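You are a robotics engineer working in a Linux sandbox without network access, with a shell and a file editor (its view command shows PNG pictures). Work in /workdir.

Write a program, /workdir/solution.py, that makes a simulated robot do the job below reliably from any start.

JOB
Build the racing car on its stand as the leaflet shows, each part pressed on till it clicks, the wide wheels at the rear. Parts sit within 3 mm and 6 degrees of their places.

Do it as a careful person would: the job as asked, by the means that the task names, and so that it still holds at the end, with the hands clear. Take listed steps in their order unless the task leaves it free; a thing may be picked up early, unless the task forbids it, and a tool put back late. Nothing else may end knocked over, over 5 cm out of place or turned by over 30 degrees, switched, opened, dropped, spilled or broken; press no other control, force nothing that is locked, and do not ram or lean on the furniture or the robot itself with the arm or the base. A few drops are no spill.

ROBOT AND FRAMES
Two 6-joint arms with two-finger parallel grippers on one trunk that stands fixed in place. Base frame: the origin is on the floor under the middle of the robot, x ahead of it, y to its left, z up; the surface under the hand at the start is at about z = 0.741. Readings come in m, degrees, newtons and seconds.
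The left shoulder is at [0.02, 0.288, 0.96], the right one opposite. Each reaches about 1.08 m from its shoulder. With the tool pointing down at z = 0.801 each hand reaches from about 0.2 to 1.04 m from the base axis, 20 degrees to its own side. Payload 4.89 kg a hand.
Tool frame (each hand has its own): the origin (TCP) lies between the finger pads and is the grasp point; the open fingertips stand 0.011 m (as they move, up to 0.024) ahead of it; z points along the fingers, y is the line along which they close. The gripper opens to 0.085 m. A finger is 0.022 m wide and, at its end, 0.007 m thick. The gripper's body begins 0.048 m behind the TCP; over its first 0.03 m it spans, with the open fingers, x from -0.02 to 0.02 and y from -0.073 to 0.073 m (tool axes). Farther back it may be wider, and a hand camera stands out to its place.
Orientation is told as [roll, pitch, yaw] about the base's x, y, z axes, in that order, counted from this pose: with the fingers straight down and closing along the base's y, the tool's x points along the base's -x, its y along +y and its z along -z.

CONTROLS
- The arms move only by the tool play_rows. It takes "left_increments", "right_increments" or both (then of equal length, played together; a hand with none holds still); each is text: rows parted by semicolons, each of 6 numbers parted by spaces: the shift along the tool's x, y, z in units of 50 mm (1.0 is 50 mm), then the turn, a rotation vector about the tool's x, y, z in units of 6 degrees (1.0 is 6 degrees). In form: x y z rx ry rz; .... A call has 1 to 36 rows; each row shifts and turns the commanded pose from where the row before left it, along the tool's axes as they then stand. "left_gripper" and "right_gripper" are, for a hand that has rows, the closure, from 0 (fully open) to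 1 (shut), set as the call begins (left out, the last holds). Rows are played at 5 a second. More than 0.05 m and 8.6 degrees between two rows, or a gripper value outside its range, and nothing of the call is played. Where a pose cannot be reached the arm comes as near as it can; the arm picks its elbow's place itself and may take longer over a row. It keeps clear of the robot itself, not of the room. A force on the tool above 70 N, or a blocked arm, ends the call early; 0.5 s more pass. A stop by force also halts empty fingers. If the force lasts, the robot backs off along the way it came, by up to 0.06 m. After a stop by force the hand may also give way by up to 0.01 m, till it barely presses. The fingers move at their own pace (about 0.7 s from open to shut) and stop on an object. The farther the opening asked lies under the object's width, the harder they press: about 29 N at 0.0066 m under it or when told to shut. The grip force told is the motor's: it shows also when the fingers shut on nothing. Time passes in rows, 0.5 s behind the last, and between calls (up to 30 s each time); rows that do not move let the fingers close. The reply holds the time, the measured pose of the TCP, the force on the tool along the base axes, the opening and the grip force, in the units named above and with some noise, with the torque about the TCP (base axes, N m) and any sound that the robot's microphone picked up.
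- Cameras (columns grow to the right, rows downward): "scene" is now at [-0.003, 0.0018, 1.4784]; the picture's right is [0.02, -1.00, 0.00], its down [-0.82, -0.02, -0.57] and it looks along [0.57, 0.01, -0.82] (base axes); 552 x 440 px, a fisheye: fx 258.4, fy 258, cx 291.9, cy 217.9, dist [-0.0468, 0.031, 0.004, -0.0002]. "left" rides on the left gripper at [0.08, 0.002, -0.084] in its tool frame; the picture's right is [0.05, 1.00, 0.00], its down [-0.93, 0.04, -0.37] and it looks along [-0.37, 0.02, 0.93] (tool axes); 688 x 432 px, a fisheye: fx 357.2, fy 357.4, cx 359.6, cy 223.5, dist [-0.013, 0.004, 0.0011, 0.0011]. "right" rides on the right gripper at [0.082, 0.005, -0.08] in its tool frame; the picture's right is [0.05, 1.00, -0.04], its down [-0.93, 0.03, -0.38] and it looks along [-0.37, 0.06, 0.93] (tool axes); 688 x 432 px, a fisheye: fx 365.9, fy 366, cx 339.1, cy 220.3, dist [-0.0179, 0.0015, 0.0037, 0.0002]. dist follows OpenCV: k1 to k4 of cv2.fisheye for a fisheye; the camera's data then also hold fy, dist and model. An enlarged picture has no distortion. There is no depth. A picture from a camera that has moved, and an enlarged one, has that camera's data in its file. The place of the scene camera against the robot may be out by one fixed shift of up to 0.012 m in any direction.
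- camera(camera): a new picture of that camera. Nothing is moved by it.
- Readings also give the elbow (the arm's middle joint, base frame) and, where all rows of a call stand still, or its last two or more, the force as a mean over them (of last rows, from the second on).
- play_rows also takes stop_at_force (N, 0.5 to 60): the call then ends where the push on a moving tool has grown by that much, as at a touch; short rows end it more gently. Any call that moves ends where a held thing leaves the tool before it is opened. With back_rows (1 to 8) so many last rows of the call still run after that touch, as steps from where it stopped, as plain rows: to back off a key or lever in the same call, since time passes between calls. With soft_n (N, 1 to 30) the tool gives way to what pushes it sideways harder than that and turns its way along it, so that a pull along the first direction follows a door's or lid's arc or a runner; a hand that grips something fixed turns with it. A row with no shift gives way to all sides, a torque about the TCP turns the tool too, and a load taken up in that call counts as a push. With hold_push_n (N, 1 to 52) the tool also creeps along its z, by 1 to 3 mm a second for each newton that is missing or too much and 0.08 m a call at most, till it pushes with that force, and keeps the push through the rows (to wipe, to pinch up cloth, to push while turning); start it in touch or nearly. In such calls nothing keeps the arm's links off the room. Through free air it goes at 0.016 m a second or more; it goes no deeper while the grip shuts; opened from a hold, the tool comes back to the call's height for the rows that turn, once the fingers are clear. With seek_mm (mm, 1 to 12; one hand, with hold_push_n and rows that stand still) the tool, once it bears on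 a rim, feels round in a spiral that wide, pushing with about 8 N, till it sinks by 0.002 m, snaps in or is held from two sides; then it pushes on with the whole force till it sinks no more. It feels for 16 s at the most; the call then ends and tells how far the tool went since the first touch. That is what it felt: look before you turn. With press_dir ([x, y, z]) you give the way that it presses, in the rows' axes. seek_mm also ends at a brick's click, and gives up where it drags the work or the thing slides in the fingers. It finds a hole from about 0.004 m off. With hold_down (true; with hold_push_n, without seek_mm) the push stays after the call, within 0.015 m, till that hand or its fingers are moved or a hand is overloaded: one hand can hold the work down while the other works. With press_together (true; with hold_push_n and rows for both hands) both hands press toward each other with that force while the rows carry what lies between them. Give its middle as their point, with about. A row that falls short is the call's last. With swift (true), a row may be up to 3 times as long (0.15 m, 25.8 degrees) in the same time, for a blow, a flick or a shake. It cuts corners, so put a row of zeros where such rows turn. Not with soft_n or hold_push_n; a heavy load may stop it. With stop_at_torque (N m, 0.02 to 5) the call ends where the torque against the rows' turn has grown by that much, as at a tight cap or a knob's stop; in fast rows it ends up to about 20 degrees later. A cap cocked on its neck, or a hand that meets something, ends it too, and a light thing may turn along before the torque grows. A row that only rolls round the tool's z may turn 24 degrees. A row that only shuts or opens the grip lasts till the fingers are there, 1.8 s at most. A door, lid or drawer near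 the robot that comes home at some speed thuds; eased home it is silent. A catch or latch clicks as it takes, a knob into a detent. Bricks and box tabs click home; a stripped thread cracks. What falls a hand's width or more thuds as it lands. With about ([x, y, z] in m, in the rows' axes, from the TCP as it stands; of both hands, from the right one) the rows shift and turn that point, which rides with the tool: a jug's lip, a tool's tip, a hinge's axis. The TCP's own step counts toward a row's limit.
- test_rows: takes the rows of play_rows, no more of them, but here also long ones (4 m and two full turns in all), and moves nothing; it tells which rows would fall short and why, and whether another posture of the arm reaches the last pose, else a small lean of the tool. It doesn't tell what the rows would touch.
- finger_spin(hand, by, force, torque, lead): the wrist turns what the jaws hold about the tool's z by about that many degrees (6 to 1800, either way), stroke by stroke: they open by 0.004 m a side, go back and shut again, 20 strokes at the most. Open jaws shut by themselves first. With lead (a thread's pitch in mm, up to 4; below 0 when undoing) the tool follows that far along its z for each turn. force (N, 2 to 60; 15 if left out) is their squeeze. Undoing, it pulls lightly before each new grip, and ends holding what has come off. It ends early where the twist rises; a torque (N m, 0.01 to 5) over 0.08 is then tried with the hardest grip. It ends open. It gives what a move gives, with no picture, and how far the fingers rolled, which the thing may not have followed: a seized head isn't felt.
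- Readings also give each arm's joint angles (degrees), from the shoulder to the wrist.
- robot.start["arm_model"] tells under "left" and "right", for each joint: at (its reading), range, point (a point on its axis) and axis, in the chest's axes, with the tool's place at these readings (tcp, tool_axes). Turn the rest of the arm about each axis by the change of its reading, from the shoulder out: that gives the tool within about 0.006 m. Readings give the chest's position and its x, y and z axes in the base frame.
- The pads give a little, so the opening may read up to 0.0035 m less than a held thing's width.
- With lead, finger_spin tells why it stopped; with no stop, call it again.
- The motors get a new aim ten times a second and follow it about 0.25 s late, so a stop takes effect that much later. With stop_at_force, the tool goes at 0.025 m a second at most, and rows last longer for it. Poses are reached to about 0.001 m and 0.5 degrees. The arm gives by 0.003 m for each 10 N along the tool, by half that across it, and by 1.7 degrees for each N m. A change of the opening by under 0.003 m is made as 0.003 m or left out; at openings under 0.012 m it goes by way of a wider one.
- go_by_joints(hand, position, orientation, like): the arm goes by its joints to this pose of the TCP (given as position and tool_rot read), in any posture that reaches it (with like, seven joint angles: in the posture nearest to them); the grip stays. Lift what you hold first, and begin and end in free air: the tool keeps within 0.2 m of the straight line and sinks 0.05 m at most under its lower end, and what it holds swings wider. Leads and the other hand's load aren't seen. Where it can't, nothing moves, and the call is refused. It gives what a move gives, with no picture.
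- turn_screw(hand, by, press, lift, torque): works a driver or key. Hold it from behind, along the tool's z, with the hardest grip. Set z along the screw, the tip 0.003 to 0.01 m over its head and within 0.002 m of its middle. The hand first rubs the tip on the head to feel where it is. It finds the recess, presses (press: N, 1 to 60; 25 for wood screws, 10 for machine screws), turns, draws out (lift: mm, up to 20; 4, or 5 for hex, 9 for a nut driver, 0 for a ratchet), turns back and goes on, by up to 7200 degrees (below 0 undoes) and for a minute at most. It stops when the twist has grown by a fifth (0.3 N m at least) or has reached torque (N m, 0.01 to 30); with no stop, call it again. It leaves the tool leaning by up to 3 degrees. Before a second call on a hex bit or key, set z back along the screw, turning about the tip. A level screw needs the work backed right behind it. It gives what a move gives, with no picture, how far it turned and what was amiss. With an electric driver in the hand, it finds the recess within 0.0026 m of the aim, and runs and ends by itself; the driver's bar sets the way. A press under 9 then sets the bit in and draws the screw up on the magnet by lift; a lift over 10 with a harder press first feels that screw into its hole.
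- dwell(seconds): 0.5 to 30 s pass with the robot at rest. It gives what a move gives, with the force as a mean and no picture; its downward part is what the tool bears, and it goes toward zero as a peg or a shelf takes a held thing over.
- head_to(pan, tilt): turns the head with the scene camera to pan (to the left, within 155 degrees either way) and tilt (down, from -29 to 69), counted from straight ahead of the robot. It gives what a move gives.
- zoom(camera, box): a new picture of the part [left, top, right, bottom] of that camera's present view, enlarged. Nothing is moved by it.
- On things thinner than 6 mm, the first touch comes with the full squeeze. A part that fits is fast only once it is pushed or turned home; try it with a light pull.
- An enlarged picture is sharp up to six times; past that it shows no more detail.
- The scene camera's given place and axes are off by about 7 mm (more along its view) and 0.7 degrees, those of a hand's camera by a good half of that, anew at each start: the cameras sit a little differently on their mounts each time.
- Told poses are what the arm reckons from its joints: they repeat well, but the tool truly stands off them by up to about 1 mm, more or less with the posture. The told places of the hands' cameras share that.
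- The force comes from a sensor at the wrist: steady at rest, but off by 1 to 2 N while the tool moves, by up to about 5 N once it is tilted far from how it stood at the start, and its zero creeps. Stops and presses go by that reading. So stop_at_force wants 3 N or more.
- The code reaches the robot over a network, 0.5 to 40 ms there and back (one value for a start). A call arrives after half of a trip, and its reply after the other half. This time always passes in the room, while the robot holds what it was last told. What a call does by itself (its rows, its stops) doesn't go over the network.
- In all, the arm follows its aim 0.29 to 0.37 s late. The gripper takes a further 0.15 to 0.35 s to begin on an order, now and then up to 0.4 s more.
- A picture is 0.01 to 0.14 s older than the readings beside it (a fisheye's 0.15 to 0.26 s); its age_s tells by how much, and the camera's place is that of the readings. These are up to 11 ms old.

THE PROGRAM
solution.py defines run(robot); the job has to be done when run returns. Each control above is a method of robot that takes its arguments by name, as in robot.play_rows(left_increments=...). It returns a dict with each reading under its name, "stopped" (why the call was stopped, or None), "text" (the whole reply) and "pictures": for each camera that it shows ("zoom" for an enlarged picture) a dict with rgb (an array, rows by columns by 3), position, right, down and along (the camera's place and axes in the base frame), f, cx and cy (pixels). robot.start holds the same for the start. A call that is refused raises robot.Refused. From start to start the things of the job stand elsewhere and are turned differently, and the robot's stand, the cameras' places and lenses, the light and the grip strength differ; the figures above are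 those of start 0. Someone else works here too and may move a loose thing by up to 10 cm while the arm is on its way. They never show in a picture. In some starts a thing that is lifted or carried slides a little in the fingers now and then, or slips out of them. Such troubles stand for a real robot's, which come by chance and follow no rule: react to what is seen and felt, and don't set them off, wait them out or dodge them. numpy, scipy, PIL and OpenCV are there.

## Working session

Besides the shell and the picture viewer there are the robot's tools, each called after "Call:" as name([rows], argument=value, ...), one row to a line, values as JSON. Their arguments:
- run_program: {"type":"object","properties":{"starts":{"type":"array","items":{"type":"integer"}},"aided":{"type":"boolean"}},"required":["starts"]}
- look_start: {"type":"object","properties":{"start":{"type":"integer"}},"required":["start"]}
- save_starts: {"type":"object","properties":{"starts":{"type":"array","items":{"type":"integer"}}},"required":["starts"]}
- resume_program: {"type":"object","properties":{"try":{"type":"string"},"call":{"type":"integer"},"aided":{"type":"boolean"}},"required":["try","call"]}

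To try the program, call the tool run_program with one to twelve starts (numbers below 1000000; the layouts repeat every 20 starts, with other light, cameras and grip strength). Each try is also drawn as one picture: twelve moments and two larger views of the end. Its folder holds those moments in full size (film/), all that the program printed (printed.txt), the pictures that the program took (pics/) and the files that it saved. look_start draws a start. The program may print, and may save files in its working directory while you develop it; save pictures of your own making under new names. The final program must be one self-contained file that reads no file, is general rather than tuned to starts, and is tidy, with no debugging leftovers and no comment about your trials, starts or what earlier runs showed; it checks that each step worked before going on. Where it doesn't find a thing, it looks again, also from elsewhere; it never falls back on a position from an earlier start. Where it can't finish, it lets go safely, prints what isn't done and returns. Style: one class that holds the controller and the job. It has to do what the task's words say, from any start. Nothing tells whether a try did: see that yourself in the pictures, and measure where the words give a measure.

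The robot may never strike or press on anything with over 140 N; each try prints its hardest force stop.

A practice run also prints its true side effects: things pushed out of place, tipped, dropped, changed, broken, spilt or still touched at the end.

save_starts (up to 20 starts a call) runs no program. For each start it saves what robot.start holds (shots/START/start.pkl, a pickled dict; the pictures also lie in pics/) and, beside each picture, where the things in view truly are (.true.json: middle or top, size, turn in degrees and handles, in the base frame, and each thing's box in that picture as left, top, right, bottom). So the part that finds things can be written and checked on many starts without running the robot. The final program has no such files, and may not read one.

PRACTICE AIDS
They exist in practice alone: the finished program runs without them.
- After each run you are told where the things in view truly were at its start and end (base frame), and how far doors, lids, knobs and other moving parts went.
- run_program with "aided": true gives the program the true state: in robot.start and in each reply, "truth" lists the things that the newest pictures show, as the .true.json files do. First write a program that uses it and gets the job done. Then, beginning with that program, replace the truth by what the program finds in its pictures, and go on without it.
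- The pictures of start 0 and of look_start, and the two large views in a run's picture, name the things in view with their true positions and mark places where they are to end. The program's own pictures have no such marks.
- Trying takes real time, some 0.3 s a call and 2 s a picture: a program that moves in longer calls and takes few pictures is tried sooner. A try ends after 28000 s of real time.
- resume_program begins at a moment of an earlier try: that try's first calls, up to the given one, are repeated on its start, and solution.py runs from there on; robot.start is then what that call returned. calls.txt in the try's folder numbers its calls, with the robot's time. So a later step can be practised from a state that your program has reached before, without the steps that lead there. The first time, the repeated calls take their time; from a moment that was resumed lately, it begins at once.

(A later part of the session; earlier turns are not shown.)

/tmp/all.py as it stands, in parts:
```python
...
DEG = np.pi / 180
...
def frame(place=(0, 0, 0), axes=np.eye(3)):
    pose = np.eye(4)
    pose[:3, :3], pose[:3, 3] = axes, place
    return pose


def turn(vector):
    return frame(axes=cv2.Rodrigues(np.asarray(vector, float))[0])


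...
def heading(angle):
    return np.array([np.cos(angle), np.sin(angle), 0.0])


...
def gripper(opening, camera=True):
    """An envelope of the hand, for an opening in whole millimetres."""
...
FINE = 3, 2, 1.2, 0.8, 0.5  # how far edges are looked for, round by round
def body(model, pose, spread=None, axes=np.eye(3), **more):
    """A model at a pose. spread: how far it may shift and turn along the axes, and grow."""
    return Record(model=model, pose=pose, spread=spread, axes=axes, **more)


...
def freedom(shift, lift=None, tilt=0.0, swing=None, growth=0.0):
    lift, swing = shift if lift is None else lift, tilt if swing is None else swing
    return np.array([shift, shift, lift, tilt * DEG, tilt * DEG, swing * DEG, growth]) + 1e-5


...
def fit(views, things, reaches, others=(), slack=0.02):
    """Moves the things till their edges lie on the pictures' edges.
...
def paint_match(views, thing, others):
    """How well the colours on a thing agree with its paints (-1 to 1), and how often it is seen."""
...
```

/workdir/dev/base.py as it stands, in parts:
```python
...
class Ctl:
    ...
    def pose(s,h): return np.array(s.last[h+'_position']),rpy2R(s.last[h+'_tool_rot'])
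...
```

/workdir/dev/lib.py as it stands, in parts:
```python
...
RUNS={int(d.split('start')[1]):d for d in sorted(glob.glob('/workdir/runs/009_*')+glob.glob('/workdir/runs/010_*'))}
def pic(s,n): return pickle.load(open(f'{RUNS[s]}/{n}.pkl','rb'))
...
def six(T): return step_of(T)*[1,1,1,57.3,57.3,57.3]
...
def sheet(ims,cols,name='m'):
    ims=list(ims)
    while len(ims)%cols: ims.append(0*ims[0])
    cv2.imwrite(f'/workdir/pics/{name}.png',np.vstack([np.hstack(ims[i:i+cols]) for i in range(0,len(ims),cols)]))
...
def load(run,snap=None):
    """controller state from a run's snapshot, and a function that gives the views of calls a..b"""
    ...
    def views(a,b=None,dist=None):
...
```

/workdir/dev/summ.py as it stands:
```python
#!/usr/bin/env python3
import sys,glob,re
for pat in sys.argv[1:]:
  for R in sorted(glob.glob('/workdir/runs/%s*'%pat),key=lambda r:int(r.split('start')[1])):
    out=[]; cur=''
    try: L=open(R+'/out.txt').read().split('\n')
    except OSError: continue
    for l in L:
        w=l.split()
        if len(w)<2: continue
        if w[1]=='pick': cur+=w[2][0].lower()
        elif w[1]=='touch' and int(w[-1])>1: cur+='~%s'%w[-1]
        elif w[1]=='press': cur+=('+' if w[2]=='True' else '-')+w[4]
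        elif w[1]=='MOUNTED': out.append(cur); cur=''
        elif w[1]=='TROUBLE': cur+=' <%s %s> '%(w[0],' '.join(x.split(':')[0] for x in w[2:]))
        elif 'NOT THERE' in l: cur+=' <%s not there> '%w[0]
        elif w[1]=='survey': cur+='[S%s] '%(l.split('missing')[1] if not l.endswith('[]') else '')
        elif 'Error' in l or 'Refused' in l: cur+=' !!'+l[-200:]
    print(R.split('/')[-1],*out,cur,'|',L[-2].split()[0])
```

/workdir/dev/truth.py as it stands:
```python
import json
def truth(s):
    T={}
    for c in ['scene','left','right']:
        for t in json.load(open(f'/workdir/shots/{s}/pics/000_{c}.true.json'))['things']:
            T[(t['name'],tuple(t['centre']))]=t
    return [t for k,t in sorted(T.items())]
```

```bash
cd /workdir && python3 dev/summ.py 022; ls runs | tail -8; ls runs/022*start4 | head -30; cat dev/lib.py dev/replay.py dev/t_survey.py dev/t_plan.py; ls shots; df -h . | tail -1
```

```text
022_start1 [S] rr <#72 pick pick it is no longer where it lay>  <#79 not there> rr+1 s+40 dd+21 e+17 h+32 i+45 g+39 ww+16 n+16 r+47 f+40 r+43 f+51  | #541
022_start2  !!#36 get_ready:2035 get_ready:1910 survey:2001 survey:1399 find_car:1416 RuntimeError('the car was not found') | #36
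022_start3 [S] rr+22 s-49+47 dd+17 e+16 h+18 i+36 g+23 ww+1 n+39 r+18 f+19 r~5+19 f+21  | #523
022_start4 [S] rr-39-47 <#115 push_home it did not click> -40 <#136 push_home it did not click> -47 <#158 push_home it did not click> -40 <#179 push_home it did not click>  !!#179 build_in:2037 build_in:1944 advance:2026 ValueError('enough') | #179
022_start5 [S] rr+13  <#94 not there> s~7+45 ddd+46 e+22 h+42 i+21 g+1 ww+3 n+48 r <#417 mount line_up line_up bear_on travel settle the hand met something> r <#443 mount line_up line_up go travel settle the hand met something> r <#466 mount line_up line_up go travel settle the hand met something> r <#491 mount line_up line_up go travel settle the hand met something>  !!#491 build_in:2037 build_in:1944 advance:2026 ValueError('enough') | #491
022_start6 [S] rr~6-28-42 <#131 push_home it did not click> -42 <#153 push_home it did not click> +41 s-18+44 ddd+15 e-26+39 h+20 i+20 g <#467 mount it did not find its seat> g+28 ww+2 n+14 r+21 f+21 r+25 f+27  | #708
020_start0
021_start0
022_start1
022_start2
022_start3
022_start4
022_start5
022_start6
calls.txt
film
film.png
log.txt
out.txt
pics
printed.txt
snap42.pkl
solution.py
v0049_in_radiator.jpg
v0059_si_radiator.jpg
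v0069_in_radiator.jpg
v0079_si_radiator.jpg
v0083_si_radiator.jpg
v0099_in_radiator.jpg
v0122_in_radiator.jpg
v0143_in_radiator.jpg
v0165_in_radiator.jpg
import glob,pickle,os,sys,time,json
os.environ['OMP_NUM_THREADS']='1'; os.environ['OPENBLAS_NUM_THREADS']='1'
open("/tmp/all.py","w").write("".join(open(_f).read() for _f in sorted(glob.glob("/workdir/src/[a-z]_*.py")))); exec(compile("".join(open(_f).read() for _f in sorted(glob.glob("/workdir/src/[a-z]_*.py"))),"/tmp/all.py","exec"))
np.set_printoptions(suppress=True,linewidth=200,precision=2)
from truth import truth
RUNS={int(d.split('start')[1]):d for d in sorted(glob.glob('/workdir/runs/009_*')+glob.glob('/workdir/runs/010_*'))}
def pic(s,n): return pickle.load(open(f'{RUNS[s]}/{n}.pkl','rb'))
def toolof(st,h): return frame(np.array(st[h+'_position'])*1000,Rotation.from_euler('xyz',st[h+'_tool_rot'],degrees=True).as_matrix()@TOOL_DOWN)
def six(T): return step_of(T)*[1,1,1,57.3,57.3,57.3]
def overlay(v,things,size=400,others=(),crop=True,gamma=.7):
    im=(255*(v.rgb[:,:,::-1]/255.)**gamma).astype(np.uint8)
    U=[project(v,carry(inv(v.pose)@t.pose,visible_edges(v,t,[*things,*others])[0])) for t in things]
    u=project(v,carry(inv(v.pose)@things[0].pose,things[0].model.cloud))
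    lo,hi=(u.min(0),u.max(0)) if crop else (np.zeros(2),v.size*1.)
    k=size/((hi-lo).max()*(1.3 if crop else 1)); A=np.c_[-np.eye(2)*k,size/2+k*(lo+hi)/2]
    im=cv2.warpAffine(im,A,(size,size),flags=cv2.INTER_LINEAR)
    for u,c in zip(U,[(0,255,0),(255,0,255),(0,255,255)]*9):
        for p in u@A[:,:2].T+A[:,2]: cv2.circle(im,tuple(int(x) for x in np.round(p*16)),12,c,-1,cv2.LINE_AA,4)
    return im
def sheet(ims,cols,name='m'):
    ims=list(ims)
    while len(ims)%cols: ims.append(0*ims[0])
    cv2.imwrite(f'/workdir/pics/{name}.png',np.vstack([np.hstack(ims[i:i+cols]) for i in range(0,len(ims),cols)]))
def shot(run,k,corr=np.eye(4)):
    f=sorted(glob.glob(glob.glob('/workdir/runs/%s*'%run)[0]+'/pics/*zoom*.png'))[k]; j=json.load(open(f[:-4]+'.json')); j['rgb']=cv2.imread(f)[:,:,::-1]; return view_of(j,corr)
def load(run,snap=None):
    """controller state from a run's snapshot, and a function that gives the views of calls a..b"""
    R=glob.glob('/workdir/runs/%s*'%run)[0] if not os.path.isdir('/workdir/runs/'+run) else '/workdir/runs/'+run
    snaps=sorted(int(f.split('snap')[-1][:-4]) for f in glob.glob(R+'/snap*.pkl'))
    f=snap if isinstance(snap,str) else R+'/snap%d.pkl'%([snaps[0]]+[k for k in snaps if snap is None or k<=snap])[-1]
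    d=CarBuilder.__new__(CarBuilder); vars(d).update(pickle.load(open(f,'rb')))
    for p,(n,place) in zip(d.parts,LEAFLET): vars(p).update({k:v for k,v in vars(part_of(n,d.scale,place)).items() if k not in('pose','mounted')})
    Zs=[l.split() for l in open(R+'/log.txt') if ' zoom ' in l]; F=sorted(glob.glob(R+'/pics/*zoom.png'),key=lambda f:int(f.split('/')[-1].split('_')[0]))[-len(Zs):]
    def views(a,b=None,dist=None):
        out=[]
        for z,f in zip(Zs,F):
            if a<=int(z[0])<=(b or a):
                h=z[3].strip("',"); j=json.load(open(f[:-4]+'.json')); j['rgb']=cv2.imread(f)[:,:,::-1]
                if h=='scene': continue
                v=view_of(j,d.corrections[h]); v.hand=h; v.tool=camera_pose(j)@inv(d.mounts[h]); v.screens=[body(gripper(85,camera=False),v.tool)]
                prepare(v,dist or (v.pose[2,3]-d.board.pose[2,3])/-(v.pose[:3,:3]@unit([*(v.size/2-v.centre),v.focal]))[2],*d.ground_hues[h]); out.append(v)
        return out
    return d,views
"""runs the current get_ready on the pictures that a run took (as long as the same pictures are asked for)"""
from lib import *
import lib
def replay(run):
    R='/workdir/runs/'+run; F=sorted(glob.glob(R+'/pics/*zoom.png'),key=lambda f:int(f.split('/')[-1].split('_')[0]))
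    st=pickle.load(open('/workdir/shots/%s/start.pkl'%run.split('start')[1],'rb'))
    class D(CarBuilder):
        def go(s,*a): pass
        def park(s,*a): pass
        def viewpoint(s,*a): pass
        def tool(s,h): return camera_pose(json.load(open(F[max(s.k-s.back,0)][:-4]+'.json')))@inv(s.mounts[h]) if hasattr(s,'mounts') else super().tool(h)
        def look(s,*a):
            s.back=0; v=super().look(*a); s.back=1; s.V.append(v); return v
    def zoom(**a):
        f=F[d.k]; d.k+=1; j=json.load(open(f[:-4]+'.json')); j['rgb']=cv2.imread(f)[:,:,::-1]; return {'pictures':{'zoom':j}}
    d=D(Record(start=st,zoom=zoom,head_to=lambda **a:st,dwell=lambda **a:st)); d.k=d.back=0; d.V=[]
    try: d.get_ready()
    except (RuntimeError,IndexError) as e: print(e)
    return d
def top(d,V,z=0,pitch=1.5,more=170):
    pts=grid(d.board.pose@frame(z*Z),d.board.half+more,pitch); L=[]
    for v in V:
        t,s=rectified(v,pts); L.append(np.ma.array(t,mask=np.repeat(~s[...,None],3,2)))
    return np.ma.median(np.ma.stack(L),0).filled(0).clip(0,255).astype(np.uint8)[:,:,::-1].transpose(1,0,2)[::-1,::-1].copy()
from lib import *
CAL=pickle.load(open('cal.pkl','rb')); TRUE=pickle.load(open('true.pkl','rb'))
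M={}
_bf=best_fit
def best_fit(*a):
    r=_bf(*a); M[r.pose.tobytes()]=r.merit; return r
import lib; lib.best_fit=best_fit
for s in [int(a) for a in sys.argv[1:]] or RUNS:
    t0=time.time(); k,L=TRUE[s]
    t=[t for t in truth(s%20)+truth(s%20+20) if 'project' in t['name']][0]; z=dict(L)['chassis'][2,3]; half=np.array(t['size'][1::-1])*500
    P=frame(np.r_[np.array(t['centre'][:2])*1000,z])@turn(Z*(t['yaw']+90)*DEG)
    class D(CarBuilder):
        def __init__(d): d.held=dict.fromkeys(SIDE); d.parts,d.leaflet=[],[]; d.scale=.96; d.board=Record(pose=frame([20,10,15])@P,half=half); d.car=part_of('chassis',.96); d.V=[]
        def sweep(d,h,_):
            vs=[view_of(pic(s,f'tile_{h[0]}{k}{a}')[0],CAL[s,h]) for k in range(4) for a in 'ab']; g=ground_hues(vs,d.board)
            for v in vs: prepare(v,470,*g)
            d.V+=vs; return vs
        def look_round(d,*a): return d.V
    d=D(); d.survey(); q=d.leaflet[0].model.cloud
    out=[np.round([q[:,0].min()-half[0],q[:,1].min(),q[:,1].max()-q[:,1].min()]),round(d.scale/k,4),len(d.bumps)]
    out.append(np.round([(carry(inv(P)@d.board.pose,np.r_[d.board.half*e,0])[:2]-half*e)@e for e in np.array([(1,0),(-1,0),(0,1),(0,-1)])]+[six(inv(P)@d.board.pose)[5]],1))
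    for p in d.parts:
        if p.pose is None: out.append(p.name+' MISSING'); continue
        err=min((norm(middle(p)-carry(T,p.model.middle)),min(norm(turn_of(inv(T@w)@p.pose)) for w in p.twins)/DEG) for nn,T in L if nn==p.name)
        out.append('%s %.2f%s'%(p.name[:4],M[p.pose.tobytes()],' ERR %.0f %.0f'%err if err[0]>2.5 or err[1]>10 else ''))
    print(s,round(time.time()-t0),*out,flush=True)
from lib import *
NAMES={'chassis':'chassis','radiator':'radiator','nose':'nose','seat':'seat','dashboard':'dashboard','hoop':'hoop','engine':'engine','intake':'intake','gearbox':'gearbox','wing':'wing','front':'front wheel','rear racing':'rear wheel'}
def world(s,seed=0):
    rng=np.random.default_rng(s+100*seed); T=list({(t['name'],tuple(t['centre'])):t for t in truth(s)+truth(s+20)}.values())
    b=[t for t in T if 'project' in t['name']][0]; c=[t for t in T if 'chassis' in t['name']][0]; z=c['foot_top_z'][0]
    d=CarBuilder.__new__(CarBuilder); d.held=dict.fromkeys(SIDE); d.scale=c['size'][0]/.289
    d.board=Record(pose=frame([*np.array(b['centre'][:2])*1000,z*1000])@turn(Z*(b['yaw']+90)*DEG),half=np.array(b['size'][1::-1])*500)
    d.car=part_of('chassis',d.scale); d.car.pose=frame([*np.array(c['centre'][:2])*1000,z*1000])@turn(Z*c['yaw']*DEG)
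    d.leaflet=[body(shape([solid('grey',[(d.board.half[0]+25+x,y,zz-12) for y in (-230,200) for x,zz in [(0,0),(0,5),(160,290),(200,290),(200,0)]])],spacing=6),d.board.pose)]
    d.parts=[part_of(n,d.scale,p) for n,p in LEAFLET]; d.mounts={h:frame([80,0,-84]) for h in SIDE}
    d.bumps=np.vstack([carry(d.board.pose,grid(frame([-115,y+k,8]),(14,4),2).reshape(-1,3)) for y in (-215,-110,105,210) for k in (-19,19)])
    for p in d.parts:
        m=[t for t in T if any(k in t['name'] and v==p.name for k,v in NAMES.items())]
        if not m: p.pose=None; continue
        t=m[0]; T=[q for q in T if not(q['name']==t['name'] and norm(np.subtract(q['centre'],t['centre']))<.02)]
        lie=p.lies[0] if t['tilt']<45 else max(p.lies,key=lambda l:l[2,0])
        p.pose=frame([*np.array(t['centre'][:2])*1000,z*1000])@turn(Z*((t['yaw']+(90 if p.round else 0))*DEG if p.round or not seed else rng.uniform(0,7)))@lie
        p.pose[2,3]-=d.heights(carry(p.pose,p.model.cloud)).min()
    return d
if __name__=='__main__':
  for s in eval(sys.argv[1]):
    d=world(s,int(sys.argv[2])); out=[]; t0=time.time()
    for p in d.parts:
        t=time.time(); o=p.name[:4]; d.choose_nearer(p)
        for k in range(5 if p.pose is not None else 0):
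            try:
                c=middle(p); h=nearer_hand(c); dx,dy,_=c-shoulder(h); [d.viewpoint(h,c,unit(.6*heading(np.arctan2(dy,dx)+a*DEG)-Z),240) for a in (-110,0,110)]
                m=d.next_move(p)
            except RuntimeError as e: o+=' FAIL(%s %s)'%(str(e)[-7:],middle(p).round()); break
            a,b=slant(m.start@m.grip)/DEG,slant(m.goal@m.grip)/DEG
            if not m.mounts or a>25 or b>(25 if p.round else 5) or m.cost>18: o+=':%s%s%.0f/%.0fc%.0f'%('' if m.part is p else m.part.name[:4].upper(),m.hand[0].upper() if m.mounts else m.hand[0],a,b,m.cost)
            if m.mounts: break
            m.part.pose=m.goal
        d.attach(p)
        if time.time()-t>12: o+='(%.0fs)'%(time.time()-t)
        if len(o)>4 and not(p.name in('wing','dashboard','radiator') and len(o)==14): out.append(o)
    print(s,six(d.car.pose)[[0,1,5]].astype(int),'%.0fs'%(time.time()-t0),*out,flush=True)
0
1
10
11
12
13
14
15
16
17
18
19
2
20
21
22
23
24
25
26
27
28
29
3
30
31
32
33
34
35
36
37
38
39
4
5
6
7
8
9
/dev/vda        252G  7.0G   75G   9% /
```

View /workdir/start0/pics/000_scene.png

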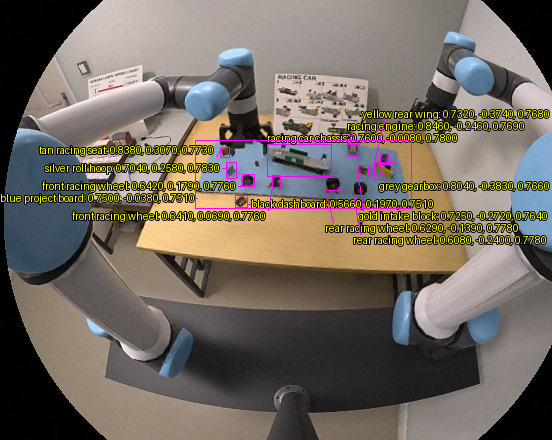

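```bash
cd /workdir && for s in 1 5 6; do echo "== $s"; grep -E "^#[0-9]+ +(car|MOUNTED|TROUBLE)" runs/022_start$s/out.txt | sed -E 's/^#[0-9]+ +car \[([^]]*)\] /(\1)/; s/^#[0-9]+ MOUNTED (.*)/\1\n/; s/^#[0-9]+ TROUBLE.*/TROUBLE\n/; s/ +/ /g' | tr '\n' '|' | sed 's/||/\n/g'; done; ls runs/009_start0 | head -50 | tr '\n' ' '
```

```text
== 1
TROUBLE
( 0.92 -0.53 0.27 0.04)m0.57 len635|(-0.01 0.06 0.07 -0.02)m0.57 len396|radiator
(-1.38 -0.19 -0.12 0.13)m0.51 len606|( 0.27 0.25 -0.07 -0.01)m0.49 len619|seat
(-0.36 0.53 0.38 0.04)m0.69 len1220|( 0.2 -0.15 -0.02 0. )m0.67 len899|dashboard
(-0.61 0.54 0.07 -0.02)m0.55 len900|(-0.04 -0.38 0.18 0.08)m0.53 len593|engine
( 0.5 0.3 -0.03 -0.17)m0.59 len977|(-0.08 -0.32 0.04 0.06)m0.63 len1250|hoop
( 0.76 0.41 -0.05 0.13)m0.55 len1157|(-0.15 -0.11 -0.13 0.03)m0.54 len915|intake
(-0.13 -0.35 0.01 0.15)m0.64 len636|(-0.04 0.2 0.22 0.03)m0.68 len348|gearbox
( 0.43 -0.23 -0.24 0.18)m0.65 len978|( 0.17 0.08 0.11 -0.03)m0.64 len838|wing
(-0.42 0.5 0.23 0. )m0.66 len642|( 0.16 -0.13 0.33 0.03)m0.69 len616|nose
( 0.39 -1.1 -0.06 0.47)m0.53 len99|(-0.19 0.67 -0.47 -0.47)m0.55 len2161|(-0.17 0.8 0. -0.21)m0.66 len83|rear wheel
( 3.87 -0.21 -0.06 0.67)m0.78 len117|(-0.16 -0.58 0.33 -0.47)m0.57 len1756|(-0.22 0.85 0.05 0.36)m0.65 len88|front wheel
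(-1.06 -0.29 0.1 -0.14)m0.60 len1211|(-0.01 0.06 -0.23 -0.25)m0.59 len653|(-0.04 -0.1 -0.01 0.29)m0.60 len1061|rear wheel
( 1.3 -0.81 -0.12 1.07)m0.70 len667|(-0.14 -0.18 0.04 -0.12)m0.53 len700|( 0.08 0.76 -0.06 -0.22)m0.73 len661|front wheel
== 5
(-0.04 -0.22 -0.4 0.03)m0.66 len622|( 0. -0.09 -0.15 0.02)m0.63 len679|radiator
( 0.24 -0.42 -0.17 0.06)m0.50 len623|( 0.34 0.05 0.12 -0.01)m0.50 len584|seat
(-0.55 1.39 0.59 0.05)m0.68 len1270|(-0.17 -0.15 0.31 0. )m0.66 len910|dashboard
(-0.04 -0.72 0.12 -0.36)m0.60 len935|(-0.07 0.11 0.06 -0.02)m0.62 len645|engine
(-0.68 -0.8 -0.1 -0.11)m0.50 len608|( 0.88 0.13 -0.36 0.21)m0.55 len740|hoop
(-0.48 0.03 0.37 -0.47)m0.63 len1146|(-0.04 0. 0.21 0. )m0.58 len1036|intake
(-0.16 0.09 -0.35 0.02)m0.65 len666|( 0.18 0.08 0.19 -0.04)m0.69 len418|gearbox
( 0.47 -0.24 -0.16 -0.24)m0.59 len954|( 0. -0.46 0.12 0.08)m0.59 len767|wing
(-0.21 -0.15 -0.51 0.16)m0.61 len621|( 0.02 -0.09 -0.28 0.02)m0.69 len577|nose
(-0.1 -0.97 -0.01 0.13)m0.47 len100|TROUBLE
TROUBLE
TROUBLE
TROUBLE
== 6
( 0.18 0.1 0.11 -0.07)m0.57 len661|(-0.06 0.25 0. 0.02)m0.54 len420|( 0.09 0.2 0.11 -0.1 )m0.54 len900|TROUBLE
( 0.21 -0.47 0.23 -0.34)m0.53 len887|TROUBLE
( 0.03 -0.72 -0.24 -0.38)m0.55 len916|radiator
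(-1.14 -0.08 0.2 -0.52)m0.60 len1066|(-0.04 0.29 0.2 0.02)m0.58 len861|( 0.86 -0.78 -0.07 0.1 )m0.57 len1328|seat
(-0.59 -0.34 -0.08 0.02)m0.55 len1174|(-0.05 0.25 0.06 0.02)m0.55 len863|dashboard
( 0.18 0.41 -0.01 -0.01)m0.53 len871|( 0. -0.11 0.12 -0.01)m0.57 len528|( 0.57 -0.22 -0.23 -0.01)m0.50 len1400|engine
(-0.58 0.3 0.31 0. )m0.53 len1257|( 0.02 0.2 -0.08 0.04)m0.56 len1189|hoop
(-0.21 -0.27 0.14 0.02)m0.55 len1082|(-0.01 0.13 0.01 0. )m0.55 len828|intake
( 0.3 -0.52 -0.54 0.01)m0.66 len738|( 0.3 -0.29 0.13 0.02)m0.64 len762|TROUBLE
(-1.77 0.51 0.05 -0.06)m0.68 len692|(-0.08 -0.11 -0.08 0. )m0.65 len732|gearbox
(-0.05 0.21 0.05 0.13)m0.58 len829|( 0.1 0.36 0.1 -0.07)m0.56 len767|wing
(-0.44 -0.13 -0.37 -0.21)m0.52 len639|(-0.28 0.22 0.33 0.03)m0.71 len531|nose
(-0.07 -0.81 -0.02 0.62)m0.53 len140|( 1.29 0.12 -0.03 -0.48)m0.57 len1115|(-0.99 1.47 0.01 -0.42)m0.58 len122|rear wheel
(-0.11 -0.19 -0.05 0.07)m0.58 len230|( 0.96 -0.19 -0.01 0.29)m0.57 len1150|(-0.62 -0.88 0.11 -1.09)m0.40 len47|front wheel
( 0.73 -0.14 0.47 0.57)m0.45 len917|(-0.75 1.47 0.01 -0.31)m0.59 len643|( 0.53 -0.14 0.05 0.3 )m0.50 len833|rear wheel
( 0.73 -0.22 -0.23 -0.41)m0.70 len439|(-1.15 -0.04 -0.72 0.03)m0.46 len960|( 0.99 0.09 0.48 -0.06)m0.75 len484|front wheel
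board.pkl calls.txt car_l0.pkl car_l1.pkl car_r0.pkl car_r1.pkl film film.png leaflet.pkl own_l24.pkl own_l85.pkl own_r24.pkl own_r85.pkl pics printed.txt solution.py tile_l0a.pkl tile_l0b.pkl tile_l1a.pkl tile_l1b.pkl tile_l2a.pkl tile_l2b.pkl tile_l3a.pkl tile_l3b.pkl tile_r0a.pkl tile_r0b.pkl tile_r1a.pkl tile_r1b.pkl tile_r2a.pkl tile_r2b.pkl tile_r3a.pkl tile_r3b.pkl 
```

```bash
cd /workdir/dev && cat > /tmp/lf.py <<'E'
import sys; sys.path.insert(0,'/workdir/dev')
from lib import *
ims=[]
for s in [0,3,7,11,14,18]:
    if s not in RUNS: continue
    p=pic(s,'leaflet')[0]; im=np.asarray(p['rgb'])[:,:,::-1]; ims.append(cv2.resize(im,(640,480),interpolation=cv2.INTER_AREA))
print(sorted(RUNS),im.shape)
sheet(ims,3)
E
python3 /tmp/lf.py
```

```text
[0, 21, 22, 24, 25, 27, 29, 30, 31] (552, 552, 3)
```

View /workdir/pics/m.png

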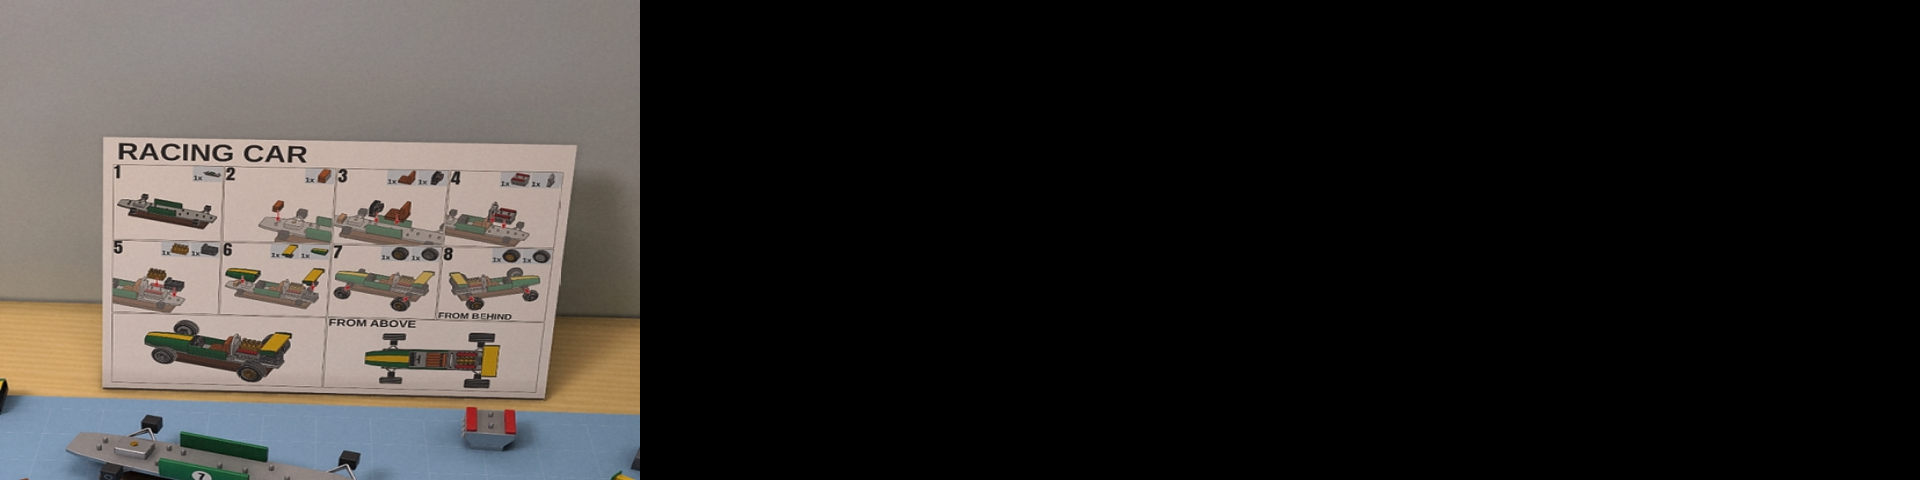

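```bash
cd /workdir/dev && sed -i 's/\[0,3,7,11,14,18\]/[21,22,24,25,27,29,30,31]/; s/cv2.resize(im,(640,480)/cv2.resize(im[110:500],(424,300)/; s/sheet(ims,3)/sheet(ims,4)/' /tmp/lf.py && python3 /tmp/lf.py
```

```text
[0, 21, 22, 24, 25, 27, 29, 30, 31] (552, 552, 3)
```

View /workdir/pics/m.png

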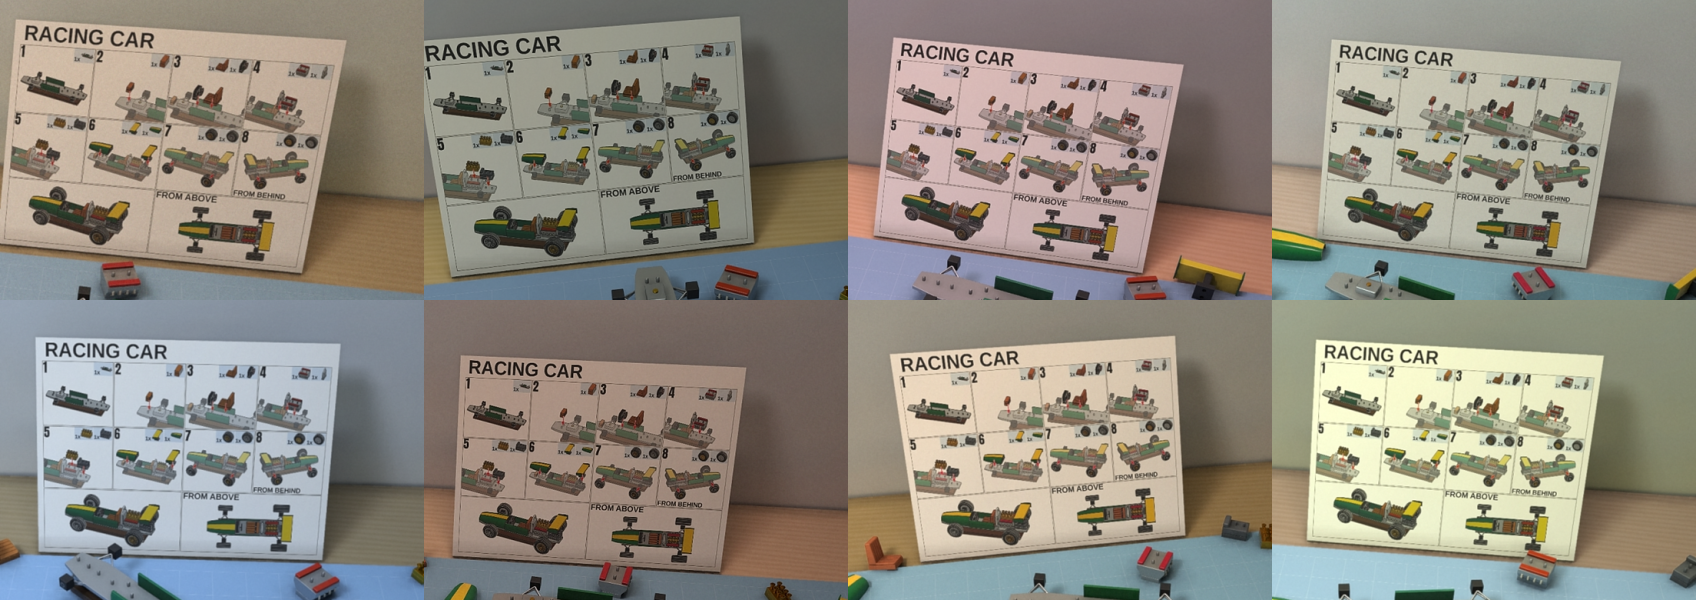

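```bash
cd /workdir/dev && cat > t_check.py <<'E'
from lib import *
import re
rng=np.random.default_rng(0)
for run in sys.argv[1:]:
  L=open('/workdir/runs/%s/out.txt'%run).read().split('\n')
  for a,l in zip(L,L[1:]):
    if '  car [' in l and 'sight' not in a:
        n=int(l.split()[0][1:]); d,views=load(run,n); V=views(n); V[0].screens=[body(gripper(0,camera=False),V[0].tool)]
        def ck(P):
            c=body(d.car.model,P,freedom(3,.3,swing=3)); fit(V,[c],(5,*FINE)); return c,paint_match(V,c,[])[0]
        c0,p0=ck(d.car.pose); bad=[]
        for k in range(16):
            sh=rng.uniform(6,60)*heading(rng.uniform(0,7) if k%2 else rng.choice([0,np.pi])); c,p=ck(c0.pose@frame(sh)@turn(Z*rng.normal()*8*DEG*(k%2)))
            if norm(six(inv(c0.pose)@c.pose))>2: bad.append((c.match,p))
        bad=np.array(bad); print(n,'len%.0f m%.2f p%.2f'%(c0.length,c0.match,p0),len(bad),np.sort(bad[:,0])[-4:],np.sort(bad[:,0]+.25*bad[:,1])[-4:])
E
python3 t_check.py 022_start6 022_start1
```

```text
118 len900 m0.53 p0.70 15 [0.14 0.14 0.15 0.16] [0.19 0.21 0.22 0.23]
141 len887 m0.53 p0.76 16 [0.15 0.17 0.18 0.19] [0.23 0.26 0.27 0.27]
163 len918 m0.55 p0.70 16 [0.15 0.15 0.15 0.2 ] [0.25 0.25 0.29 0.3 ]
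212 len1329 m0.57 p0.60 16 [0.23 0.25 0.26 0.33] [0.28 0.34 0.36 0.47]
326 len1393 m0.50 p0.63 16 [0.18 0.18 0.2  0.2 ] [0.18 0.19 0.19 0.26]
595 len1115 m0.57 p0.33 16 [0.18 0.21 0.22 0.26] [0.08 0.19 0.21 0.26]
629 len1150 m0.57 p0.76 16 [0.12 0.13 0.14 0.15] [0.08 0.09 0.16 0.19]
661 len659 m0.58 p0.34 16 [0.23 0.24 0.24 0.34] [0.25 0.27 0.28 0.42]
696 len955 m0.46 p0.61 16 [0.23 0.27 0.29 0.3 ] [0.33 0.36 0.37 0.37]
411 len2161 m0.55 p0.11 16 [0.21 0.21 0.22 0.31] [0.13 0.14 0.15 0.26]
450 len1756 m0.57 p0.57 16 [0.17 0.18 0.19 0.28] [0.14 0.14 0.21 0.38]
487 len662 m0.59 p0.43 16 [0.28 0.28 0.28 0.38] [0.26 0.27 0.31 0.47]
524 len685 m0.53 p0.57 16 [0.29 0.33 0.33 0.35] [0.33 0.39 0.42 0.46]
```

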